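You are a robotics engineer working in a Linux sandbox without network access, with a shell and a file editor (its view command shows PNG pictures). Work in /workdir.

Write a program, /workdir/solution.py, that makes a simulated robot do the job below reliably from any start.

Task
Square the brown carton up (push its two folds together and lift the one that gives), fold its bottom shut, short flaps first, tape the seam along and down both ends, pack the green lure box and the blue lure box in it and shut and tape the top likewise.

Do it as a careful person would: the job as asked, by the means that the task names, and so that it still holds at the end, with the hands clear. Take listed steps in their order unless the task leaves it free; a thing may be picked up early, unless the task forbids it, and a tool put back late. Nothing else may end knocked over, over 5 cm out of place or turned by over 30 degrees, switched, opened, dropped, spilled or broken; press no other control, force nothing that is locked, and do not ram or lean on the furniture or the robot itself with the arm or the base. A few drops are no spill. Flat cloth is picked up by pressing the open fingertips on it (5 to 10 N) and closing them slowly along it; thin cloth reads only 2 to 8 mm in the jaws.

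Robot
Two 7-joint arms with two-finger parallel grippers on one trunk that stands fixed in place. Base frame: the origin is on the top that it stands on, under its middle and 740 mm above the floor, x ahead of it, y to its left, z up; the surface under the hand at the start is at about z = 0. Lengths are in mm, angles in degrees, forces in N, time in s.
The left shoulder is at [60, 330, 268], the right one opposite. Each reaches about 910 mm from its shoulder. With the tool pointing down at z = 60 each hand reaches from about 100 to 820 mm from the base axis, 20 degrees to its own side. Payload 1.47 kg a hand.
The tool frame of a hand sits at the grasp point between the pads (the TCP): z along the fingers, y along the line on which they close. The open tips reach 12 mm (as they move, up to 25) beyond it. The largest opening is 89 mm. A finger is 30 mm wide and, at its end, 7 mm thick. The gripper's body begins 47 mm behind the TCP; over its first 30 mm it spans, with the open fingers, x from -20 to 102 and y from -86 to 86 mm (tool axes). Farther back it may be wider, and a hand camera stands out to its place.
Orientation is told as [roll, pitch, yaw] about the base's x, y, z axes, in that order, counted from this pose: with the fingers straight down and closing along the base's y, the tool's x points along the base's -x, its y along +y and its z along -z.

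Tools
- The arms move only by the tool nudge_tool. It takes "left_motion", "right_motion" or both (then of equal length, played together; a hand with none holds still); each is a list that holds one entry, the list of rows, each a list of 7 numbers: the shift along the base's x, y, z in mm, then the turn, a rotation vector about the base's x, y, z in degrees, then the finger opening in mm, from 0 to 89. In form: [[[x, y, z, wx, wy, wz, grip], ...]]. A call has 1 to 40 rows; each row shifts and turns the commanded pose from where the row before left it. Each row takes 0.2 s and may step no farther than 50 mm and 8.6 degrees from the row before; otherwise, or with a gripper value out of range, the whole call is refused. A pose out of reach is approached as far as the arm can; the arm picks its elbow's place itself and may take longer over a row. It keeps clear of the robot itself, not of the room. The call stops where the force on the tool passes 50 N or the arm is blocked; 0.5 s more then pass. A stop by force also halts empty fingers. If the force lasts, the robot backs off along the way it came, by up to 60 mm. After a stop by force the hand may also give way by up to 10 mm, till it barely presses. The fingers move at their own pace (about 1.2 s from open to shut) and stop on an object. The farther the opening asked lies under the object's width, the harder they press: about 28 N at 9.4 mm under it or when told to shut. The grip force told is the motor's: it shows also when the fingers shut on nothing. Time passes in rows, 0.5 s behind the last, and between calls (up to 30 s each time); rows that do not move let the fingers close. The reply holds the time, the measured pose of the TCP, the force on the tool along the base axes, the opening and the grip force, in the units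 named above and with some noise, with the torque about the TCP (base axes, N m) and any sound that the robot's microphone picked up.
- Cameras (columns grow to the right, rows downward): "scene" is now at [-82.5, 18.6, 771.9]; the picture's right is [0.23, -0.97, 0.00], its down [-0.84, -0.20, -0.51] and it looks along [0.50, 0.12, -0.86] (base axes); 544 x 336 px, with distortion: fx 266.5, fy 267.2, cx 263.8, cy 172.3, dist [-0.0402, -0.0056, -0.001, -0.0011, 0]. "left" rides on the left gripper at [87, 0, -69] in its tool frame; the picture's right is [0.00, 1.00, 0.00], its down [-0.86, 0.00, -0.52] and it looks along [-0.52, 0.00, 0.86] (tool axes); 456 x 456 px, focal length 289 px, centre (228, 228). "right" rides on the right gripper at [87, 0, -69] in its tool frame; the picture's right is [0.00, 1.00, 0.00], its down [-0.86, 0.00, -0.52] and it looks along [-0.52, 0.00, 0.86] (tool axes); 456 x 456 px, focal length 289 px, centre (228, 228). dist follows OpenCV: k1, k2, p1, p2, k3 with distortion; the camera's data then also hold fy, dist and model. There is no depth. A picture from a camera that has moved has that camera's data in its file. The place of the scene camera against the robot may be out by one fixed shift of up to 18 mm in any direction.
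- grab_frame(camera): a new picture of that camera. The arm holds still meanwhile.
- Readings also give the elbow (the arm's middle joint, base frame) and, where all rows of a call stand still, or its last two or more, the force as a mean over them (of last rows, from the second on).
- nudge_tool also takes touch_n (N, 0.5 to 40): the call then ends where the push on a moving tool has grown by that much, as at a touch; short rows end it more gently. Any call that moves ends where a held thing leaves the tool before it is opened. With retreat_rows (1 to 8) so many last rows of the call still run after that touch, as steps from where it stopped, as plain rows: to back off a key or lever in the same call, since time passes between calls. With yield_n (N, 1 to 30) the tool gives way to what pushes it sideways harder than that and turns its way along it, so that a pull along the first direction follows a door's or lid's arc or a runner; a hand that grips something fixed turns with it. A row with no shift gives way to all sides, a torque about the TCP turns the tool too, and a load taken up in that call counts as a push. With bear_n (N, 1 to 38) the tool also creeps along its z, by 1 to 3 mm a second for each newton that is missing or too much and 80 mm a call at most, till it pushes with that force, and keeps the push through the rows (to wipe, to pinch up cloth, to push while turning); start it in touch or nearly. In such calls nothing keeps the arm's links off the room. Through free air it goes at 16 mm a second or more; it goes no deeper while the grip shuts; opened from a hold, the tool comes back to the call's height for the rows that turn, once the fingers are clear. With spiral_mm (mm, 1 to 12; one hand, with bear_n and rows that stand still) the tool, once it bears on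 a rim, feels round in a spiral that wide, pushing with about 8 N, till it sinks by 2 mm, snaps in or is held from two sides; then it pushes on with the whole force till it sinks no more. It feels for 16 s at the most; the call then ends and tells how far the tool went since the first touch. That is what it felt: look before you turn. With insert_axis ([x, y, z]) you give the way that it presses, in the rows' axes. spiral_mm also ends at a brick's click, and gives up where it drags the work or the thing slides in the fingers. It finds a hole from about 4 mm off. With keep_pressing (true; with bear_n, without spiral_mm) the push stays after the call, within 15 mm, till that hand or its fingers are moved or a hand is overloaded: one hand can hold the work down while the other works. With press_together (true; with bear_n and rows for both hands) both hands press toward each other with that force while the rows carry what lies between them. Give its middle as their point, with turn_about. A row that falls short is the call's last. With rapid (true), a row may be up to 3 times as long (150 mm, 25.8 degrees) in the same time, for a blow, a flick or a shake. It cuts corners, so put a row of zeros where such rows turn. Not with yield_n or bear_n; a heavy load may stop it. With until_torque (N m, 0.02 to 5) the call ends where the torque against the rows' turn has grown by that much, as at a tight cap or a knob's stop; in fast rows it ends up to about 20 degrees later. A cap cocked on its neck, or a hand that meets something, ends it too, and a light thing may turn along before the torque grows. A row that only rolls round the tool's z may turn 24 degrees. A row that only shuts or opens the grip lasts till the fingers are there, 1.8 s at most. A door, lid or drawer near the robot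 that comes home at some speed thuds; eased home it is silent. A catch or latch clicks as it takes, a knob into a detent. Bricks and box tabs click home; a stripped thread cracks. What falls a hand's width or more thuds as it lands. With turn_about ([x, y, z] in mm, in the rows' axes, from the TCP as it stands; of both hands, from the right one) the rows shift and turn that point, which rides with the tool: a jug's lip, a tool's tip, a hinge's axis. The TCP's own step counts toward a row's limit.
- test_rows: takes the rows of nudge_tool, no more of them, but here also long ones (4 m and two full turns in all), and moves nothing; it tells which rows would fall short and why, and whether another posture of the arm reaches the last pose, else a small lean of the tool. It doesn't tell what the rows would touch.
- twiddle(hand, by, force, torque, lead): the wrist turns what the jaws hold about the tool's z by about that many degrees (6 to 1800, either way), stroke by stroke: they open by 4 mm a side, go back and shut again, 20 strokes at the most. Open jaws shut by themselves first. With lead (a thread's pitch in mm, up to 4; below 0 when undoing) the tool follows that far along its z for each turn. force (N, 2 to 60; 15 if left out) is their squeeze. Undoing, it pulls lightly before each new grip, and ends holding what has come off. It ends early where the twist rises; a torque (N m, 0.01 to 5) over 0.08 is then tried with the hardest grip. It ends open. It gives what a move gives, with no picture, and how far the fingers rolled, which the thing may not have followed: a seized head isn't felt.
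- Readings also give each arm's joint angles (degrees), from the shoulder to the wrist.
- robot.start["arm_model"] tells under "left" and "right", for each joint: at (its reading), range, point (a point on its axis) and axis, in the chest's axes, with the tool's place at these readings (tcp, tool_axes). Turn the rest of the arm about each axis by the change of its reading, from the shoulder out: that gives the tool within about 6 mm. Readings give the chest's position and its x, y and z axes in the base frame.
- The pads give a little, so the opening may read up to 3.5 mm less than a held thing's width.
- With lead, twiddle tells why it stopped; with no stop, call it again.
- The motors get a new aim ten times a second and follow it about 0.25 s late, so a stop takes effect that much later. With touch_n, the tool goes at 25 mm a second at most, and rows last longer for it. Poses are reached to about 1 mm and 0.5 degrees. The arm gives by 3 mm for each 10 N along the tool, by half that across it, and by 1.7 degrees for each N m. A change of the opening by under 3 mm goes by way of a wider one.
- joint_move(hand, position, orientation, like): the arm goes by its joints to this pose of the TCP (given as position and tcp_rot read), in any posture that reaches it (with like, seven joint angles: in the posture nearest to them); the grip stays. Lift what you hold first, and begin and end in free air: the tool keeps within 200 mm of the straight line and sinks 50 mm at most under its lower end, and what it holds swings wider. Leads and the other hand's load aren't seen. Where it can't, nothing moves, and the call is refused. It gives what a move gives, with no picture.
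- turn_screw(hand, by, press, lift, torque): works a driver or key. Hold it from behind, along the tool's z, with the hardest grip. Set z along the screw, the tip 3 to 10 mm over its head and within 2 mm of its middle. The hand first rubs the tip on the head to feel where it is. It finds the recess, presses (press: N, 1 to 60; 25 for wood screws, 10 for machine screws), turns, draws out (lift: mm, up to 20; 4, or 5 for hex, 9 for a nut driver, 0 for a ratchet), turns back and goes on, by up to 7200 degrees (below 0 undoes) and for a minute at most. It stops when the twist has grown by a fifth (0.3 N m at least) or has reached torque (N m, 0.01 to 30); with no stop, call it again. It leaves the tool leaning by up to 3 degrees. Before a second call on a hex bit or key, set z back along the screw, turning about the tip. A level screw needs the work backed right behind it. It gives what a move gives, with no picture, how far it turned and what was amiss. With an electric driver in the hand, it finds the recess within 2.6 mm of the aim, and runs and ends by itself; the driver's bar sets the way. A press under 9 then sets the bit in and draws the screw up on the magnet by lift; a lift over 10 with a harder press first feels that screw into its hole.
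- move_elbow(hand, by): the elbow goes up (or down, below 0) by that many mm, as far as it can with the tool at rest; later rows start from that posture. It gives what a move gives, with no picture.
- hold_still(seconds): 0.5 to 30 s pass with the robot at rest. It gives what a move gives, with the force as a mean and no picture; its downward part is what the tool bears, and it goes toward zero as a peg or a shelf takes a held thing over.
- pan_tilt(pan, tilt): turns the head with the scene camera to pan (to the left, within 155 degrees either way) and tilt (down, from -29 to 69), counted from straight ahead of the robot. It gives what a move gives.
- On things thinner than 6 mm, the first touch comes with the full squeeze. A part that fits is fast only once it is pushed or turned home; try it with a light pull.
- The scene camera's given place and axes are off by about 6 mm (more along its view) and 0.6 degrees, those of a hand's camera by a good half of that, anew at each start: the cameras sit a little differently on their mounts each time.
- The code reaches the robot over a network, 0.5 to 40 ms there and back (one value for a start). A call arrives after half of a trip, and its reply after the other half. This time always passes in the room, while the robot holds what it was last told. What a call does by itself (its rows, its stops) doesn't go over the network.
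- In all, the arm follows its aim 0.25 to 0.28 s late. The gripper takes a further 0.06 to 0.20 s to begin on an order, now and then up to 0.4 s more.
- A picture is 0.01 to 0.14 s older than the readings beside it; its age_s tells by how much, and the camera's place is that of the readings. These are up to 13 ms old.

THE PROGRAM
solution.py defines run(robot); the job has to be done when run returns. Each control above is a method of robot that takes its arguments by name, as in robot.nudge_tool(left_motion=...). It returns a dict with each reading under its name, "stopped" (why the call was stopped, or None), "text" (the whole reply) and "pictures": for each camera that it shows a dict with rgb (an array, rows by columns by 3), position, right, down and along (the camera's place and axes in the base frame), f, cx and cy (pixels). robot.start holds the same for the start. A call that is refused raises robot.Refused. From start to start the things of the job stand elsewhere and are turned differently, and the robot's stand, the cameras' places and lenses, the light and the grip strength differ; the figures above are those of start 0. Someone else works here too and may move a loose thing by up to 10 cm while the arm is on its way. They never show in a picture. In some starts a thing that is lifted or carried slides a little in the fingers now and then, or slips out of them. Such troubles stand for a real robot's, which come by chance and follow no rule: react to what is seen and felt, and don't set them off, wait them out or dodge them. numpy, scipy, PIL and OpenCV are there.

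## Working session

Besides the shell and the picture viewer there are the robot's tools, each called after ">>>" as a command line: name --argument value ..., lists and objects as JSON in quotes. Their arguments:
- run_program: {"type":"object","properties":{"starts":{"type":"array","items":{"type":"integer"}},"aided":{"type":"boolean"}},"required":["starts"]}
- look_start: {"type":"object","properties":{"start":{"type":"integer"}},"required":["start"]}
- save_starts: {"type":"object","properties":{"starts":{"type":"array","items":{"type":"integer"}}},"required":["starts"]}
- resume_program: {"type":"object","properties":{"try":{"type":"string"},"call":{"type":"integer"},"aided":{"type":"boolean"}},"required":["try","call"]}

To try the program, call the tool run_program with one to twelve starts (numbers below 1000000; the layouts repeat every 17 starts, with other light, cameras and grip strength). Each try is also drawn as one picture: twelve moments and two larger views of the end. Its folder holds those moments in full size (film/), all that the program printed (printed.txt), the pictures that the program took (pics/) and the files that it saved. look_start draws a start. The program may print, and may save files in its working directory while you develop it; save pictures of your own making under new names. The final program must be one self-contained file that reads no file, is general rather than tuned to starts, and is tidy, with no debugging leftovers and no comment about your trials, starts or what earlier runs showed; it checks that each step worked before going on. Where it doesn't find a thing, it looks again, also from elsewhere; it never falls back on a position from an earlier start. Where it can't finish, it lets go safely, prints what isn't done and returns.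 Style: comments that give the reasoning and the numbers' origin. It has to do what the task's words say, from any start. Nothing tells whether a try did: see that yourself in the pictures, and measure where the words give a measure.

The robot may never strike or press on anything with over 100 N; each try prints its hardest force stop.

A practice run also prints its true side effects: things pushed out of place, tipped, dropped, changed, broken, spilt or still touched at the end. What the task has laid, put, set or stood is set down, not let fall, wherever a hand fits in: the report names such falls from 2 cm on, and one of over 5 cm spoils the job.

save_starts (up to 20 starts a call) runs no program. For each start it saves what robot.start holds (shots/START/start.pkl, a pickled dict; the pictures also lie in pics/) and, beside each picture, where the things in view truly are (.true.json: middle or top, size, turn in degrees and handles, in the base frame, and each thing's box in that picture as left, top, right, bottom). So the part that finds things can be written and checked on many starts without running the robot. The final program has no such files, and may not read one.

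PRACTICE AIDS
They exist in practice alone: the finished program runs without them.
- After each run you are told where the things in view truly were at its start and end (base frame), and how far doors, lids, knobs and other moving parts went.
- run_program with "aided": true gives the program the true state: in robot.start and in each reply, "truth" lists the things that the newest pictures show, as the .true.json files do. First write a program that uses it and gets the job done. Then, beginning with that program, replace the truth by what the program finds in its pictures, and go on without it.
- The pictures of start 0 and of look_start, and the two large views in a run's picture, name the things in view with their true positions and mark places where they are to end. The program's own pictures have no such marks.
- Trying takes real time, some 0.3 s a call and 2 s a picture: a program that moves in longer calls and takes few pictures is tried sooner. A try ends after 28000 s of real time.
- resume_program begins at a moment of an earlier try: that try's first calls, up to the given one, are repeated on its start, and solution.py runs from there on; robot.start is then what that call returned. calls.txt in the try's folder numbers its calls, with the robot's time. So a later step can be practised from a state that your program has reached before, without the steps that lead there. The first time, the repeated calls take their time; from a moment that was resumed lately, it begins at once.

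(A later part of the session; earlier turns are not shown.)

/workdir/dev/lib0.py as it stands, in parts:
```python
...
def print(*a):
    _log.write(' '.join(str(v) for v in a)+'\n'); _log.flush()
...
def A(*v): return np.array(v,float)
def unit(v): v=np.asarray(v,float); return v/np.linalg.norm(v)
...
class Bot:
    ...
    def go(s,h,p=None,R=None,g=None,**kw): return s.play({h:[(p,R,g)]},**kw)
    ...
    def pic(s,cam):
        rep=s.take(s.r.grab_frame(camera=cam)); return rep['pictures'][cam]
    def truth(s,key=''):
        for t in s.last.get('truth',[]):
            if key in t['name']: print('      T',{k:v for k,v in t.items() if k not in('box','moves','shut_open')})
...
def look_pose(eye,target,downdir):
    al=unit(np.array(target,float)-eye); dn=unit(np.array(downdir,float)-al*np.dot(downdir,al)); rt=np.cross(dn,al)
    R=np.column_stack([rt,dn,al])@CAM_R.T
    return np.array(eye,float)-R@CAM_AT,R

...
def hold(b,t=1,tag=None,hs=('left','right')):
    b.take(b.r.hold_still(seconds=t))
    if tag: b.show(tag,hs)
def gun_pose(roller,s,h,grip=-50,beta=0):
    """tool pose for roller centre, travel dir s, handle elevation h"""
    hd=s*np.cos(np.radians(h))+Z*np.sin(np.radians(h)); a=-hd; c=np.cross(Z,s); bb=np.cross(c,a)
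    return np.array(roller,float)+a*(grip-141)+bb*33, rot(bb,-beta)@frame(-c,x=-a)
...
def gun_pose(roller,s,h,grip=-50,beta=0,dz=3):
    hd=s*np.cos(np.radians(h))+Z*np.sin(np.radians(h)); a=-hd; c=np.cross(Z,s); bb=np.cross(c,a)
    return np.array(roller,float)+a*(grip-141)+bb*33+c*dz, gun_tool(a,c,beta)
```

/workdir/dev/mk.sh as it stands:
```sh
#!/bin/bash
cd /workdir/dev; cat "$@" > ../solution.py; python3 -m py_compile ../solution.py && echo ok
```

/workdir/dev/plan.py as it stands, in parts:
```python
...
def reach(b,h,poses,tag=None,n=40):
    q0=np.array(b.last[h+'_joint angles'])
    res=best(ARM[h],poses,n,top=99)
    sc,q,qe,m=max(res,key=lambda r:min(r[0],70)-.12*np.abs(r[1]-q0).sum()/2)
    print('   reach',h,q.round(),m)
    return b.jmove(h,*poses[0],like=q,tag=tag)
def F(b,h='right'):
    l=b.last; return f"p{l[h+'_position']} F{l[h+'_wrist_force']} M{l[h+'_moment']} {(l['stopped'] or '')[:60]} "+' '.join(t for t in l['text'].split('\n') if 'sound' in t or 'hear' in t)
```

View /workdir/v/a.png

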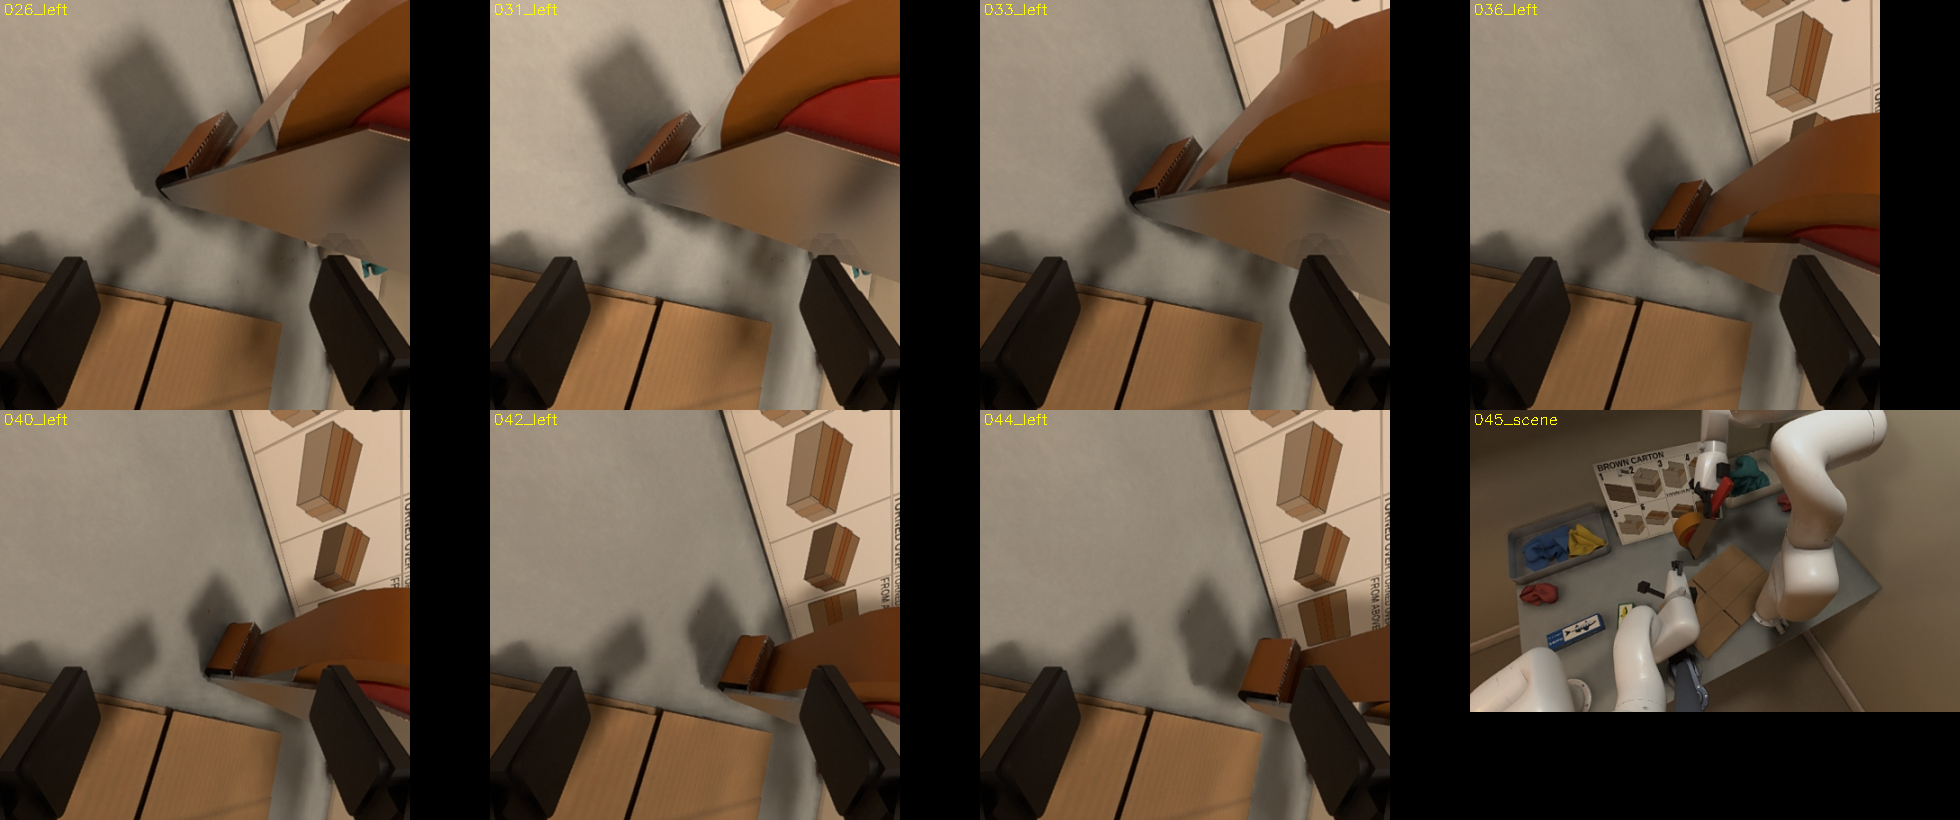

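```bash
cd /workdir/dev; cat > e6.py <<'E'
def run(robot):
    b=Bot(robot); beta=46; s=unit((.31,-.95,0))
    G=lambda x,y,z,h: gun_pose(A(x,y,z),s,h,beta=beta)
    reach(b,'left',[look_pose(A(215,-40,150),A(270,-220,20),A(-.8,-.3,0))],tag='look')
    b.go('right',*G(245,-175,55,60)); b.pic('left'); 
    b.go('right',*G(245,-175,0,60),step=2,touch_n=4,tag='touch')
    b.go('right',b.p['right']-Z*3);hold(b,1,'press',['right']); b.pic('left')
    for k in range(4):
        b.go('right',b.p['right']+s*20,step=5);print(F(b))
        if k%2==1:b.pic('left')
    b.go('right',b.p['right']+Z*10+s*10,step=5);print(F(b)); b.pic('left')
    b.go('right',b.p['right']+Z*20+s*10,step=5,tag='lift'); b.pic('left')
    b.pic('scene');b.truth('tape')
E
./mk.sh lib0.py kin.py plan.py e6.py
```

```text
ok
```

>>> resume_program --try "014_start7" --call 17 --aided true

```text
start 7: the program crashed; ended at 27 s after 1 calls; force stops 0; side effects: tape gun is still touched; picture: runs/016_start7/film.png
truly, at the start (base frame, mm): green lure box middle [192.0, 120.0, 16.0], turned 162.0 degrees; brown carton inside top [113.0, -149.0, 79.0], turned -72.0 degrees; blue lure box middle [249.0, 267.0, 16.0], turned 92.0 degrees; carton leaflet middle [596.0, -173.0, 133.0], turned -96.0 degrees; brown carton back top flap middle [272.0, -254.0, 11.0], turned to 0.0 degrees (shut 90.0, open 0.0); yellow wiping cloth middle [581.0, 176.0, 22.0]; brown carton back wall middle [195.0, -280.0, 11.0], turned to 178.0 degrees (shut 90.0, open 0.0); brown carton front top flap middle [225.0, -112.0, 2.0], turned to 0.0 degrees (shut 90.0, open 0.0); brown carton left top flap middle [210.0, -80.0, 8.0], turned to 0.0 degrees (shut 90.0, open 0.0); red sock middle [437.0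, 363.0, 22.0]; red tape gun middle [275.0, -505.0, 29.0], turned 17.0 degrees; washing basket middle [622.0, 264.0, 25.0], turned -90.0 degrees; brown carton back bottom flap middle [118.0, -305.0, 11.0], turned to 0.0 degrees (shut 90.0, open 0.0); brown carton left wall middle [137.0, -104.0, 8.0], turned to 2.0 degrees (shut 90.0, open 0.0); blue wiping cloth middle [623.0, 319.0, 21.0]
truly, at the end (base frame, mm): brown carton middle [148.0, -137.0, 2.0], turned -72.0 degrees; green lure box middle [192.0, 120.0, 16.0], turned 162.0 degrees; brown carton inside top [113.0, -149.0, 79.0], turned -72.0 degrees; blue lure box middle [249.0, 267.0, 16.0], turned 92.0 degrees; red tape gun middle [355.0, -106.0, 246.0], turned 103.0 degrees; carton leaflet middle [596.0, -173.0, 133.0], turned -96.0 degrees; brown carton back top flap middle [272.0, -254.0, 11.0], turned to 0.0 degrees (shut 90.0, open 0.0); brown carton front top flap middle [225.0, -112.0, 2.0], turned to 0.0 degrees (shut 90.0, open 0.0); brown carton left top flap middle [210.0, -80.0, 8.0], turned to 0.0 degrees (shut 90.0, open 0.0); red sock middle [437.0, 363.0, 22.0]; brown carton back wall middle [195.0, -280.0, 11.0], turned to 178.0 degrees (shut 90.0, open 0.0); brown carton left wall middle [137.0, -104.0, 8.0], turned to 2.0 degrees (shut 90.0, open 0.0); yellow wiping cloth middle [581.0, 176.0, 22.0]; brown carton back bottom flap middle [118.0, -305.0, 11.0], turned to 0.0 degrees (shut 90.0, open 0.0); brown carton front bottom flap middle [71.0, -163.0, 2.0], turned to 0.0 degrees (shut 90.0, open 0.0); brown carton left bottom flap middle [63.0, -129.0, 8.0], turned to 0.0 degrees (shut 90.0, open 0.0)
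truly, parts that move: brown carton back top flap turns from 90 (shut) to 0 (open) degrees: 0 at the start, 0 to 0 on the way, 0 at the end; brown carton back wall turns from 90 (shut) to 0 (open) degrees: 178 at the start, 178 to 178 on the way, 178 at the end; brown carton front top flap turns from 90 (shut) to 0 (open) degrees: 0 at the start, 0 to 0 on the way, 0 at the end; brown carton left top flap turns from 90 (shut) to 0 (open) degrees: 0 at the start, 0 to 0 on the way, 0 at the end; brown carton back bottom flap turns from 90 (shut) to 0 (open) degrees: 0 at the start, 0 to 0 on the way, 0 at the end; brown carton left wall turns from 90 (shut) to 0 (open) degrees: 2 at the start, 2 to 2 on the way, 2 at the end; brown carton front bottom flap turns from 90 (shut) to 0 (open) degrees: 0 at the start, 0 to 0 on the way, 0 at the end; brown carton left bottom flap turns from 90 (shut) to 0 (open) degrees: 0 at the start, 0 to 0 on the way, 0 at the end
Traceback (most recent call last):
  File "solution.py", line 201, in run
    reach(b,'left',[look_pose(A(215,-40,150),A(270,-220,20),A(-.8,-.3,0))],tag='look')
    ~~~~~^^^^^^^^^^^^^^^^^^^^^^^^^^^^^^^^^^^^^^^^^^^^^^^^^^^^^^^^^^^^^^^^^^^^^^^^^^^^^
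  File "solution.py", line 195, in reach
    return b.jmove(h,*poses[0],like=q,tag=tag)
           ~~~~~~~^^^^^^^^^^^^^^^^^^^^^^^^^^^^
  File "solution.py", line 69, in jmove
    rep=s.take(s.r.joint_move(hand=h,position=[float(v) for v in p],orientation=[float(v) for v in R2rpy(R)],**kw))
               ~~~~~~~~~~~~~~^^^^^^^^^^^^^^^^^^^^^^^^^^^^^^^^^^^^^^^^^^^^^^^^^^^^^^^^^^^^^^^^^^^^^^^^^^^^^^^^^^^^^
Refused: it found no way there; nothing moved
```

```bash
cd /workdir; dev/pr; dev/last 4 .9 ''
```

```text
/workdir/runs/016_start7
   reach left [-16. -61. 111. 152.  13. -17. 142.] {'lim': 29, 'clr': -24, 'why': 'mast', 'err': np.float64(0.0), 'jump': 0}
Traceback (most recent call last):
  File "solution.py", line 201, in run
    reach(b,'left',[look_pose(A(215,-40,150),A(270,-220,20),A(-.8,-.3,0))],tag='look')
    ~~~~~^^^^^^^^^^^^^^^^^^^^^^^^^^^^^^^^^^^^^^^^^^^^^^^^^^^^^^^^^^^^^^^^^^^^^^^^^^^^^
  File "solution.py", line 195, in reach
    return b.jmove(h,*poses[0],like=q,tag=tag)
           ~~~~~~~^^^^^^^^^^^^^^^^^^^^^^^^^^^^
  File "solution.py", line 69, in jmove
    rep=s.take(s.r.joint_move(hand=h,position=[float(v) for v in p],orientation=[float(v) for v in R2rpy(R)],**kw))
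               ~~~~~~~~~~~~~~^^^^^^^^^^^^^^^^^^^^^^^^^^^^^^^^^^^^^^^^^^^^^^^^^^^^^^^^^^^^^^^^^^^^^^^^^^^^^^^^^^^^^
Refused: it found no way there; nothing movedls: cannot access '/workdir/runs/016_start7/pics/*.png': No such file or directory
Traceback (most recent call last):
  File "/workdir/dev/mont.py", line 12, in <module>
    H=max(i.shape[0] for i in ims);W=max(i.shape[1] for i in ims)
ValueError: max() iterable argument is empty
```

View /workdir/v/a.png

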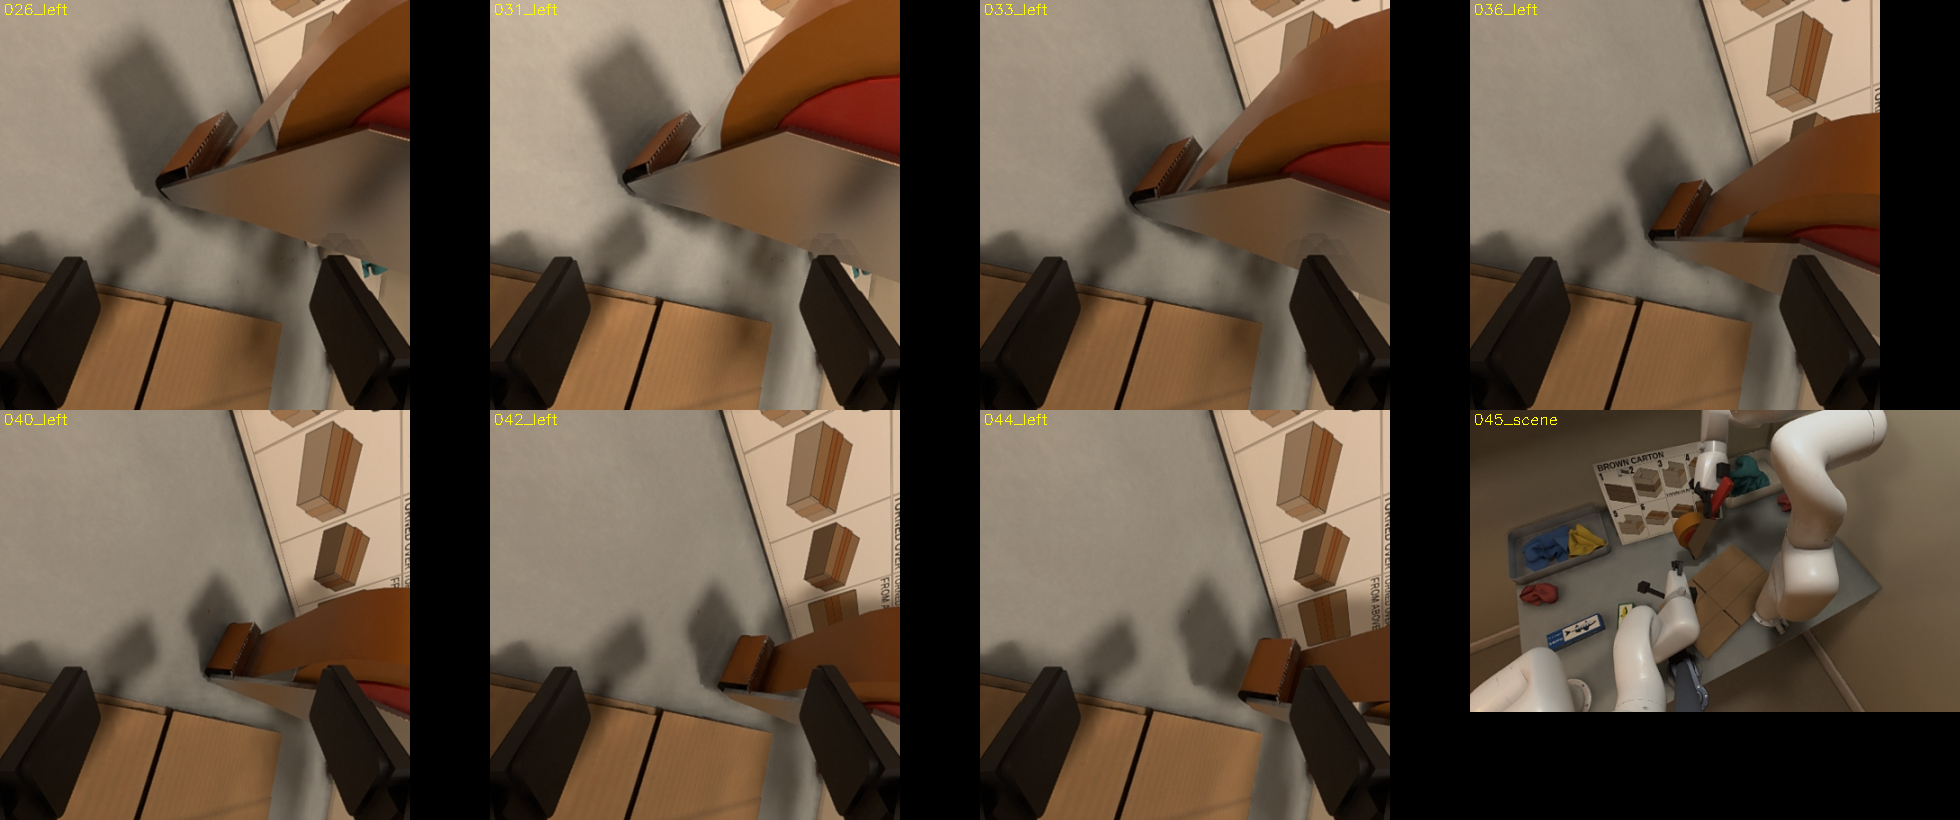

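```bash
cd /workdir/dev; sed -i 's#^d=#rm -f /workdir/v/a.png; d=#' last; sed -i 's/look_pose(A(215,-40,150),A(270,-220,20),A(-.8,-.3,0))/look_pose(A(300,-20,160),A(262,-220,40),Z)/' e6.py; sed -i 's#\$d/log.txt \$d/printed.txt#$d/log.txt; tail -3 $d/printed.txt | cut -c1-200#' pr
./mk.sh lib0.py kin.py plan.py e6.py
```

```text
ok
```

>>> resume_program --try "014_start7" --call 17 --aided true

```text
start 7: the program ran to its end; ended at 43 s after 18 calls; force stops 0; side effects: tape gun is still touched; picture: runs/017_start7/film.png
truly, at the start (base frame, mm): green lure box middle [192.0, 120.0, 16.0], turned 162.0 degrees; brown carton inside top [113.0, -149.0, 79.0], turned -72.0 degrees; blue lure box middle [249.0, 267.0, 16.0], turned 92.0 degrees; carton leaflet middle [596.0, -173.0, 133.0], turned -96.0 degrees; brown carton back top flap middle [272.0, -254.0, 11.0], turned to 0.0 degrees (shut 90.0, open 0.0); yellow wiping cloth middle [581.0, 176.0, 22.0]; brown carton back wall middle [195.0, -280.0, 11.0], turned to 178.0 degrees (shut 90.0, open 0.0); brown carton front top flap middle [225.0, -112.0, 2.0], turned to 0.0 degrees (shut 90.0, open 0.0); brown carton left top flap middle [210.0, -80.0, 8.0], turned to 0.0 degrees (shut 90.0, open 0.0); red sock middle [437.0, 363.0, 22.0]; red tape gun middle [275.0, -505.0, 29.0], turned 17.0 degrees; washing basket middle [622.0, 264.0, 25.0], turned -90.0 degrees; brown carton back bottom flap middle [118.0, -305.0, 11.0], turned to 0.0 degrees (shut 90.0, open 0.0); brown carton left wall middle [137.0, -104.0, 8.0], turned to 2.0 degrees (shut 90.0, open 0.0); blue wiping cloth middle [623.0, 319.0, 21.0]
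truly, at the end (base frame, mm): brown carton middle [148.0, -137.0, 2.0], turned -72.0 degrees; green lure box middle [192.0, 120.0, 16.0], turned 162.0 degrees; brown carton inside top [113.0, -149.0, 79.0], turned -72.0 degrees; blue lure box middle [249.0, 267.0, 16.0], turned 92.0 degrees; red tape gun middle [305.0, -286.0, 201.0], turned 71.0 degrees; brown carton front top flap middle [225.0, -112.0, 2.0], turned to 0.0 degrees (shut 90.0, open 0.0); brown carton left top flap middle [210.0, -80.0, 8.0], turned to 0.0 degrees (shut 90.0, open 0.0); brown carton back top flap middle [272.0, -254.0, 11.0], turned to 0.1 degrees (shut 90.0, open 0.0); brown carton left wall middle [137.0, -104.0, 8.0], turned to 2.0 degrees (shut 90.0, open 0.0); brown carton back wall middle [195.0, -280.0, 11.0], turned to 178.0 degrees (shut 90.0, open 0.0); brown carton left bottom flap middle [63.0, -129.0, 8.0], turned to 0.0 degrees (shut 90.0, open 0.0); brown carton front bottom flap middle [71.0, -163.0, 2.0], turned to 0.0 degrees (shut 90.0, open 0.0); brown carton back bottom flap middle [118.0, -305.0, 11.0], turned to 0.0 degrees (shut 90.0, open 0.0); carton leaflet middle [596.0, -173.0, 133.0], turned -96.0 degrees; red sock middle [421.0, -670.0, 24.0]; yellow wiping cloth middle [581.0, 176.0, 22.0]
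truly, parts that move: brown carton back top flap turns from 90 (shut) to 0 (open) degrees: 0 at the start, 0 to 0.1 on the way, 0.1 at the end; brown carton back wall turns from 90 (shut) to 0 (open) degrees: 178 at the start, 178 to 178 on the way, 178 at the end; brown carton front top flap turns from 90 (shut) to 0 (open) degrees: 0 at the start, 0 to 0 on the way, 0 at the end; brown carton left top flap turns from 90 (shut) to 0 (open) degrees: 0 at the start, 0 to 0 on the way, 0 at the end; brown carton back bottom flap turns from 90 (shut) to 0 (open) degrees: 0 at the start, 0 to 0 on the way, 0 at the end; brown carton left wall turns from 90 (shut) to 0 (open) degrees: 2 at the start, 2 to 2 on the way, 2 at the end; brown carton front bottom flap turns from 90 (shut) to 0 (open) degrees: 0 at the start, 0 to 0 on the way, 0 at the end; brown carton left bottom flap turns from 90 (shut) to 0 (open) degrees: 0 at the start, 0 to 0 on the way, 0 at the end
```

```bash
cd /workdir; dev/pr; dev/last 4 .9 ''
```

```text
/workdir/runs/017_start7
   reach left [ 27.   5.  35. 135.  40.  24. 106.] {'lim': 46, 'clr': 124, 'why': 'table', 'err': np.float64(0.0), 'jump': 0}
[look] t=29.1 
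     left [290.7, -115.0, 144.0] [1.0, -29.6, -97.0] F [3.2, 30.7, 10.7] M [-0.95, -0.36, 1.6] w 87.4 0.1 q [28, 2, 32, 137, 45, 21, 104]
[touch] t=32.2 stopped in row 6 (right hand): the force on the tool changed by as much as was asked; the commanded pose now l
     right [272.6, -243.2, 228.2] [-36.0, -38.5, -139.7] F [2.3, -3.4, -5.1] M [-0.65, -0.03, -0.31] w 35.8 23.7 q [67, -10, -57, 128, 9, 104, -15]
[press] t=34.4 
     right [273.0, -243.1, 226.0] [-36.0, -38.5, -139.8] F [1.1, -5.7, -4.4] M [-0.63, -0.03, -0.32] w 35.5 24.3 q [67, -9, -57, 128, 9, 104, -15]
p[278.8, -261.9, 225.5] F[1.2, -2.8, -5.0] M[-0.57, 0.03, -0.17]  
p[283.8, -279.5, 226.6] F[-0.2, 0.3, -3.4] M[-0.31, 0.0, 0.01]  
p[289.3, -299.6, 226.2] F[0.5, 0.1, -3.7] M[-0.28, 0.05, 0.0]  
p[296.8, -318.4, 225.7] F[-0.1, 0.5, -2.9] M[-0.28, -0.02, 0.0]  
p[300.8, -328.8, 235.7] F[-0.1, 0.4, -3.4] M[-0.27, 0.01, -0.03]  
[lift] t=42.6 
     right [303.6, -338.4, 255.4] [-37.5, -37.8, -138.1] F [-0.5, 0.1, -3.8] M [-0.29, 0.03, 0.02] w 22.1 23.9 q [60, -1, -65, 118, 2, 112, -32]
      T {'name': 'red tape gun', 'centre': [305.0, -286.0, 201.0], 'size': [307.0, 125.0, 58.0], 'yaw': 71.0, 'tilt': 73, 'foot_top_z': [36.0, 367.0], 'handles': [[293.0, -350.0, 271.0]]}
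```

View /workdir/v/a.png

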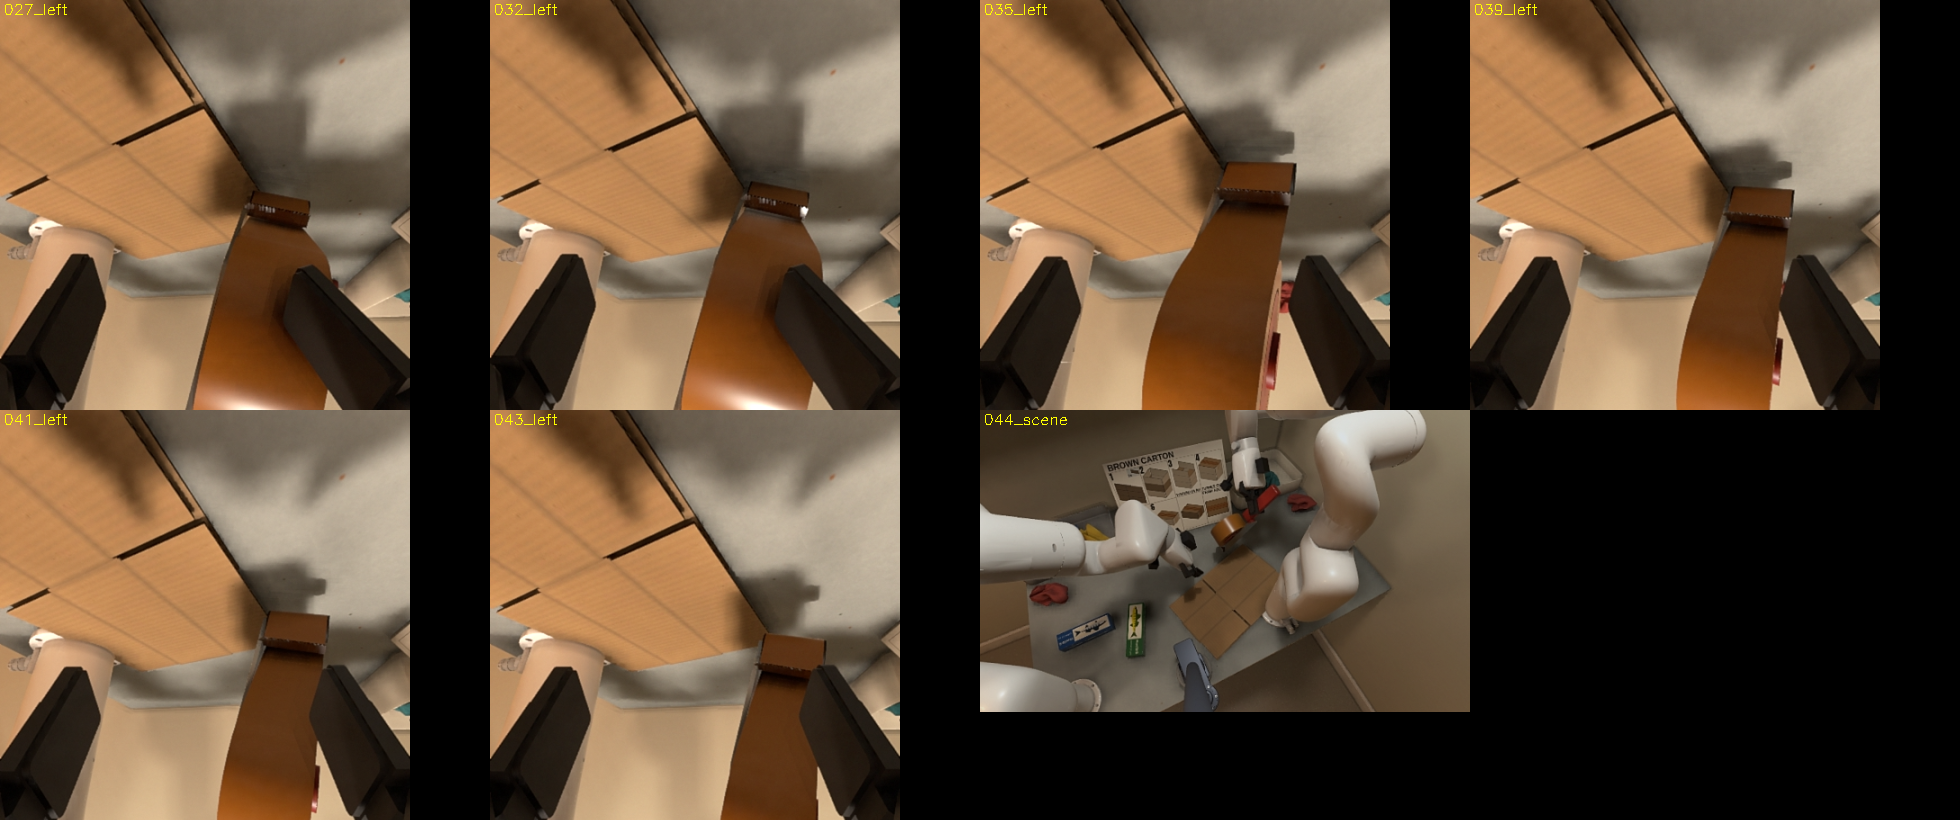

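```bash
cd /workdir/dev; sed -i 's/look_pose(A(300,-20,160),A(262,-220,40),Z)/look_pose(A(260,50,140),A(262,-220,40),Z)/' e6.py; sed -i 's/M{l\[h+._moment.\]}/& w{l[h+"_width"]}/' plan.py
./mk.sh lib0.py kin.py plan.py e6.py
```

```text
ok
```

>>> resume_program --try "014_start7" --call 17 --aided true

```text
start 7: the program ran to its end; ended at 44 s after 18 calls; force stops 0; side effects: tape gun is still touched; picture: runs/018_start7/film.png
truly, at the start (base frame, mm): green lure box middle [192.0, 120.0, 16.0], turned 162.0 degrees; brown carton inside top [113.0, -149.0, 79.0], turned -72.0 degrees; blue lure box middle [249.0, 267.0, 16.0], turned 92.0 degrees; carton leaflet middle [596.0, -173.0, 133.0], turned -96.0 degrees; brown carton back top flap middle [272.0, -254.0, 11.0], turned to 0.0 degrees (shut 90.0, open 0.0); yellow wiping cloth middle [581.0, 176.0, 22.0]; brown carton back wall middle [195.0, -280.0, 11.0], turned to 178.0 degrees (shut 90.0, open 0.0); brown carton front top flap middle [225.0, -112.0, 2.0], turned to 0.0 degrees (shut 90.0, open 0.0); brown carton left top flap middle [210.0, -80.0, 8.0], turned to 0.0 degrees (shut 90.0, open 0.0); red sock middle [437.0, 363.0, 22.0]; red tape gun middle [275.0, -505.0, 29.0], turned 17.0 degrees; washing basket middle [622.0, 264.0, 25.0], turned -90.0 degrees; brown carton back bottom flap middle [118.0, -305.0, 11.0], turned to 0.0 degrees (shut 90.0, open 0.0); brown carton left wall middle [137.0, -104.0, 8.0], turned to 2.0 degrees (shut 90.0, open 0.0); blue wiping cloth middle [623.0, 319.0, 21.0]
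truly, at the end (base frame, mm): green lure box middle [192.0, 120.0, 16.0], turned 162.0 degrees; brown carton inside top [113.0, -149.0, 79.0], turned -72.0 degrees; blue lure box middle [249.0, 267.0, 16.0], turned 92.0 degrees; red tape gun middle [296.0, -290.0, 198.0], turned 86.0 degrees; brown carton left top flap middle [210.0, -80.0, 8.0], turned to 0.0 degrees (shut 90.0, open 0.0); brown carton front top flap middle [225.0, -112.0, 2.0], turned to 0.0 degrees (shut 90.0, open 0.0); brown carton left wall middle [137.0, -104.0, 8.0], turned to 2.0 degrees (shut 90.0, open 0.0); brown carton back top flap middle [272.0, -254.0, 11.0], turned to 0.5 degrees (shut 90.0, open 0.0); brown carton left bottom flap middle [63.0, -129.0, 8.0], turned to 0.0 degrees (shut 90.0, open 0.0); brown carton front bottom flap middle [71.0, -163.0, 2.0], turned to 0.0 degrees (shut 90.0, open 0.0); brown carton back wall middle [195.0, -280.0, 11.0], turned to 178.0 degrees (shut 90.0, open 0.0); brown carton back bottom flap middle [118.0, -305.0, 11.0], turned to 0.0 degrees (shut 90.0, open 0.0); carton leaflet middle [596.0, -173.0, 133.0], turned -96.0 degrees; red sock middle [421.0, -670.0, 24.0]; yellow wiping cloth middle [581.0, 176.0, 22.0]
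truly, parts that move: brown carton back top flap turns from 90 (shut) to 0 (open) degrees: 0 at the start, 0 to 0.6 on the way, 0.5 at the end; brown carton back wall turns from 90 (shut) to 0 (open) degrees: 178 at the start, 178 to 178 on the way, 178 at the end; brown carton front top flap turns from 90 (shut) to 0 (open) degrees: 0 at the start, 0 to 0 on the way, 0 at the end; brown carton left top flap turns from 90 (shut) to 0 (open) degrees: 0 at the start, 0 to 0 on the way, 0 at the end; brown carton back bottom flap turns from 90 (shut) to 0 (open) degrees: 0 at the start, 0 to 0 on the way, 0 at the end; brown carton left wall turns from 90 (shut) to 0 (open) degrees: 2 at the start, 2 to 2 on the way, 2 at the end; brown carton front bottom flap turns from 90 (shut) to 0 (open) degrees: 0 at the start, 0 to 0 on the way, 0 at the end; brown carton left bottom flap turns from 90 (shut) to 0 (open) degrees: 0 at the start, 0 to 0 on the way, 0 at the end
```

```bash
cd /workdir; dev/pr; dev/last 3 1.1 'left'
```

```text
/workdir/runs/018_start7
   reach left [ 15. -12.  46. 150.  87.  25.  76.] {'lim': 31, 'clr': 117, 'why': 'table', 'err': np.float64(0.0), 'jump': 0}
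[look] t=29.0 
     left [261.1, -61.1, 140.5] [-0.2, -38.5, -89.4] F [0.2, 0.1, 0.1] M [0.02, -0.01, -0.02] w 89.0 0.1 q [17, -12, 44, 150, 86, 24, 76]
[touch] t=33.6 stopped in row 13 (right hand): the force on the tool changed by as much as was asked; the commanded pose now 
     right [269.8, -238.3, 213.9] [-39.2, -36.7, -136.1] F [0.6, 0.5, -2.6] M [-0.08, -0.07, 0.0] w 22.0 23.9 q [67, -7, -58, 130, 11, 102, -20]
[press] t=35.8 
     right [270.2, -237.9, 213.1] [-39.5, -36.6, -135.9] F [0.4, -0.7, 3.1] M [0.21, -0.03, 0.03] w 22.0 24.1 q [67, -7, -58, 130, 11, 102, -21]
p[276.1, -257.5, 213.1] F[-0.4, 0.4, 1.0] M[0.2, -0.01, -0.02] w22.0  
p[282.0, -275.5, 212.9] F[0.0, 0.3, 1.0] M[0.24, -0.04, -0.03] w22.0  
p[287.7, -295.2, 212.9] F[0.4, -0.5, 4.4] M[0.2, -0.09, -0.02] w22.0  
p[294.8, -315.1, 211.9] F[0.1, 1.1, 3.0] M[0.38, -0.02, 0.0] w22.0  
p[299.1, -326.0, 221.3] F[-0.4, 0.2, -3.4] M[-0.26, -0.03, 0.0] w22.0  
[lift] t=44.1 
     right [301.5, -334.9, 240.8] [-38.7, -37.4, -136.4] F [0.0, 1.1, -4.1] M [-0.22, -0.06, 0.0] w 22.0 24.1 q [59, 0, -64, 120, 3, 111, -35]
      T {'name': 'red tape gun', 'centre': [296.0, -290.0, 198.0], 'size': [307.0, 125.0, 58.0], 'yaw': 86.0, 'tilt': 80, 'foot_top_z': [31.0, 364.0], 'handles': [[297.0, -353.0, 269.0]]}
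```

View /workdir/v/a.png

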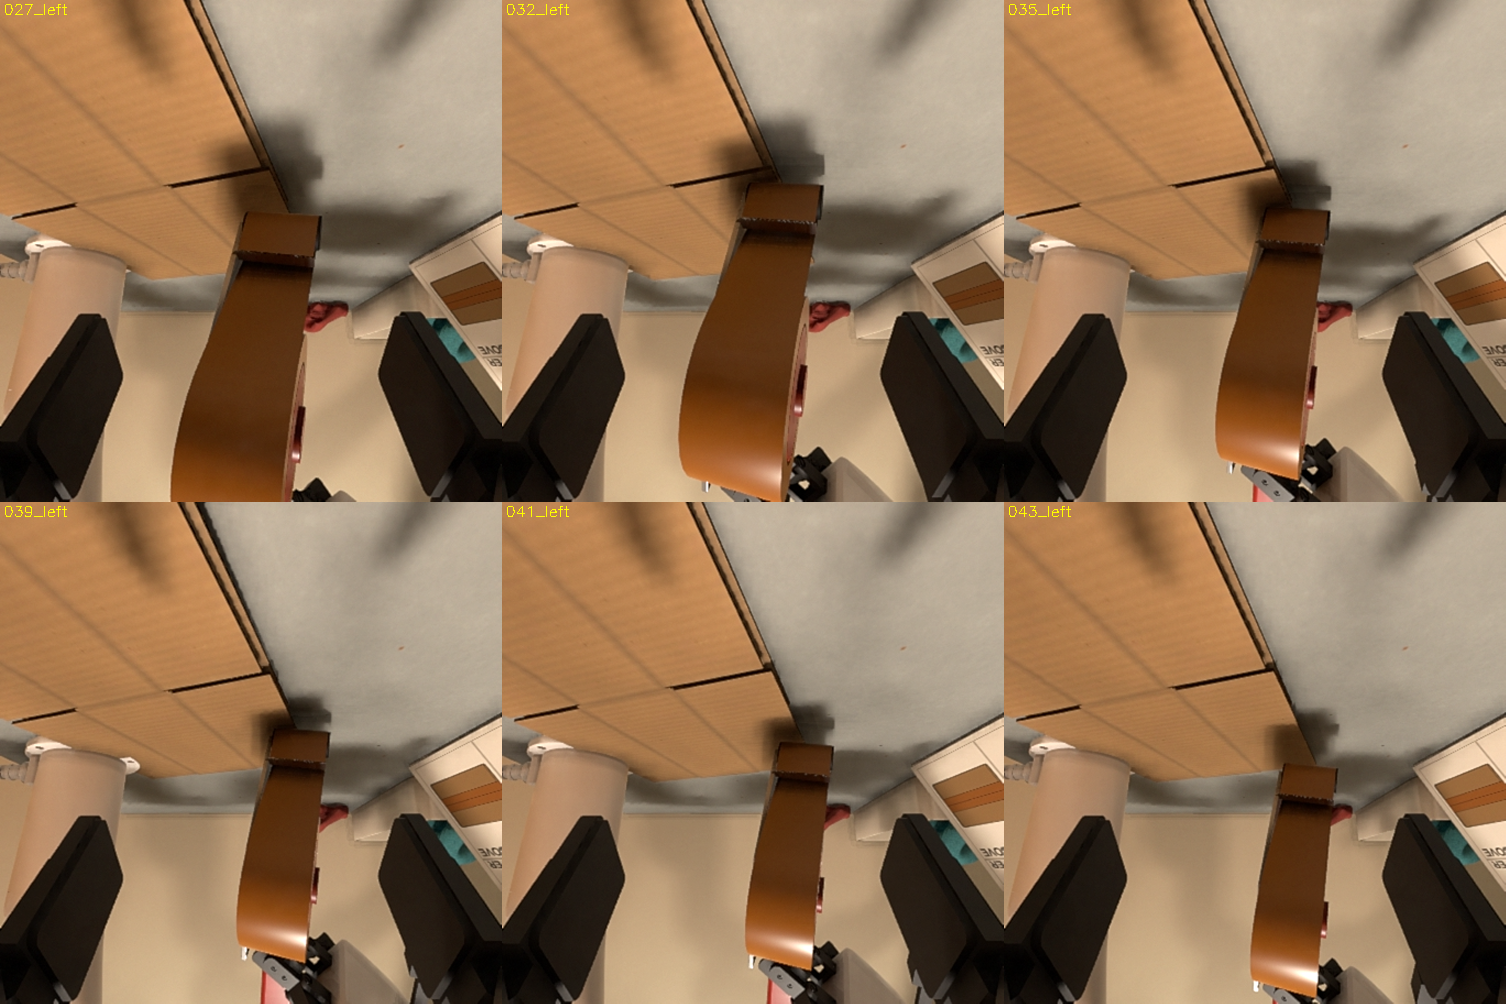

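```bash
cd /workdir/dev; cat > e6.py <<'E'
def run(robot):
    b=Bot(robot); beta=46; s=unit((.31,-.95,0))
    G=lambda x,y,z,h: gun_pose(A(x,y,z),s,h,beta=beta)
    b.go('right',*G(243,-175,45,60))
    reach(b,'left',[look_pose(A(260,50,140),A(262,-220,40),Z)]);  b.pic('left'); b.truth('gun')
    b.go('right',*G(243,-175,0,60),step=2,touch_n=4,tag='touch')
    b.go('right',b.p['right']-Z*3);hold(b,1,'press',['right']); b.pic('left')
    for k in range(4):
        b.go('right',b.p['right']+s*20,step=5);print(F(b))
        if k%2==1:b.pic('left')
    b.go('right',b.p['right']+Z*10+s*10,step=5);print(F(b)); b.pic('left')
    b.go('right',b.p['right']+Z*20+s*10,step=5,tag='lift'); b.pic('left')
    b.pic('scene');b.truth('tape')
E
./mk.sh lib0.py kin.py plan.py e6.py
```

```text
ok
```

>>> resume_program --try "014_start7" --call 17 --aided true

```text
start 7: the program ran to its end; ended at 43 s after 18 calls; force stops 0; side effects: tape gun is still touched; picture: runs/019_start7/film.png
truly, at the start (base frame, mm): green lure box middle [192.0, 120.0, 16.0], turned 162.0 degrees; brown carton inside top [113.0, -149.0, 79.0], turned -72.0 degrees; blue lure box middle [249.0, 267.0, 16.0], turned 92.0 degrees; carton leaflet middle [596.0, -173.0, 133.0], turned -96.0 degrees; brown carton back top flap middle [272.0, -254.0, 11.0], turned to 0.0 degrees (shut 90.0, open 0.0); yellow wiping cloth middle [581.0, 176.0, 22.0]; brown carton back wall middle [195.0, -280.0, 11.0], turned to 178.0 degrees (shut 90.0, open 0.0); brown carton front top flap middle [225.0, -112.0, 2.0], turned to 0.0 degrees (shut 90.0, open 0.0); brown carton left top flap middle [210.0, -80.0, 8.0], turned to 0.0 degrees (shut 90.0, open 0.0); red sock middle [437.0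, 363.0, 22.0]; red tape gun middle [275.0, -505.0, 29.0], turned 17.0 degrees; washing basket middle [622.0, 264.0, 25.0], turned -90.0 degrees; brown carton back bottom flap middle [118.0, -305.0, 11.0], turned to 0.0 degrees (shut 90.0, open 0.0); brown carton left wall middle [137.0, -104.0, 8.0], turned to 2.0 degrees (shut 90.0, open 0.0); blue wiping cloth middle [623.0, 319.0, 21.0]
truly, at the end (base frame, mm): green lure box middle [192.0, 120.0, 16.0], turned 162.0 degrees; brown carton inside top [113.0, -149.0, 79.0], turned -72.0 degrees; blue lure box middle [249.0, 267.0, 16.0], turned 92.0 degrees; red tape gun middle [285.0, -296.0, 198.0], turned 110.0 degrees; brown carton left top flap middle [210.0, -80.0, 8.0], turned to 0.0 degrees (shut 90.0, open 0.0); brown carton front top flap middle [225.0, -112.0, 2.0], turned to 0.0 degrees (shut 90.0, open 0.0); brown carton left wall middle [137.0, -104.0, 8.0], turned to 2.0 degrees (shut 90.0, open 0.0); brown carton back top flap middle [272.0, -254.0, 11.0], turned to 0.4 degrees (shut 90.0, open 0.0); brown carton left bottom flap middle [63.0, -129.0, 8.0], turned to 0.0 degrees (shut 90.0, open 0.0); brown carton back wall middle [195.0, -280.0, 11.0], turned to 178.0 degrees (shut 90.0, open 0.0); brown carton front bottom flap middle [71.0, -163.0, 2.0], turned to -0.0 degrees (shut 90.0, open 0.0); brown carton back bottom flap middle [118.0, -305.0, 11.0], turned to 0.0 degrees (shut 90.0, open 0.0); carton leaflet middle [596.0, -173.0, 133.0], turned -96.0 degrees; red sock middle [421.0, -670.0, 24.0]; yellow wiping cloth middle [581.0, 176.0, 22.0]
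truly, parts that move: brown carton back top flap turns from 90 (shut) to 0 (open) degrees: 0 at the start, 0 to 0.5 on the way, 0.4 at the end; brown carton back wall turns from 90 (shut) to 0 (open) degrees: 178 at the start, 178 to 178 on the way, 178 at the end; brown carton front top flap turns from 90 (shut) to 0 (open) degrees: 0 at the start, 0 to 0 on the way, 0 at the end; brown carton left top flap turns from 90 (shut) to 0 (open) degrees: 0 at the start, 0 to 0 on the way, 0 at the end; brown carton back bottom flap turns from 90 (shut) to 0 (open) degrees: 0 at the start, 0 to 0 on the way, 0 at the end; brown carton left wall turns from 90 (shut) to 0 (open) degrees: 2 at the start, 2 to 2 on the way, 2 at the end; brown carton front bottom flap turns from 90 (shut) to 0 (open) degrees: 0 at the start, 0 to 0 on the way, -0 at the end; brown carton left bottom flap turns from 90 (shut) to 0 (open) degrees: 0 at the start, 0 to 0 on the way, 0 at the end
```

```bash
cd /workdir; dev/pr; dev/last 3 1 'left'
```

```text
/workdir/runs/019_start7
   reach left [ 15. -12.  46. 150.  87.  25.  76.] {'lim': 31, 'clr': 117, 'why': 'table', 'err': np.float64(0.0), 'jump': 0}
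      T {'name': 'red tape gun', 'centre': [253.0, -200.0, 189.0], 'size': [307.0, 125.0, 58.0], 'yaw': 110.0, 'tilt': 91, 'foot_top_z': [24.0, 354.0], 'handles': [[273.0, -257.0, 262.0]]}
[touch] t=32.9 stopped in row 11 (right hand): the force on the tool changed by as much as was asked; the commanded pose now 
     right [267.7, -238.4, 209.5] [-38.8, -36.9, -136.3] F [-0.8, 0.3, -2.4] M [-0.13, -0.06, -0.01] w 22.0 24.3 q [67, -7, -58, 131, 10, 101, -20]
[press] t=35.1 
     right [268.3, -238.3, 208.8] [-39.5, -36.7, -135.9] F [0.0, -0.8, 3.2] M [0.16, 0.06, 0.04] w 22.0 23.4 q [67, -7, -58, 130, 11, 101, -21]
p[274.1, -257.8, 208.3] F[0.0, -0.2, 1.0] M[0.25, 0.06, 0.0] w22.0  
p[279.9, -276.4, 208.2] F[0.6, -0.1, 1.6] M[0.15, 0.03, -0.05] w22.0  
p[285.7, -295.4, 207.9] F[0.1, 0.1, 2.8] M[0.3, 0.07, -0.02] w22.0  
p[292.4, -314.6, 207.5] F[0.3, 0.7, 1.4] M[0.28, 0.04, -0.02] w22.0  
p[297.0, -325.1, 216.1] F[0.4, -0.1, -5.1] M[-0.18, -0.11, 0.01] w22.0  
[lift] t=43.2 
     right [299.4, -334.6, 235.4] [-38.7, -37.3, -136.3] F [0.1, 1.2, -4.4] M [-0.19, -0.07, 0.0] w 22.0 24.2 q [60, 0, -64, 121, 3, 110, -35]
      T {'name': 'red tape gun', 'centre': [285.0, -296.0, 198.0], 'size': [307.0, 125.0, 58.0], 'yaw': 110.0, 'tilt': 91, 'foot_top_z': [34.0, 363.0], 'handles': [[305.0, -354.0, 271.0]]}
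```

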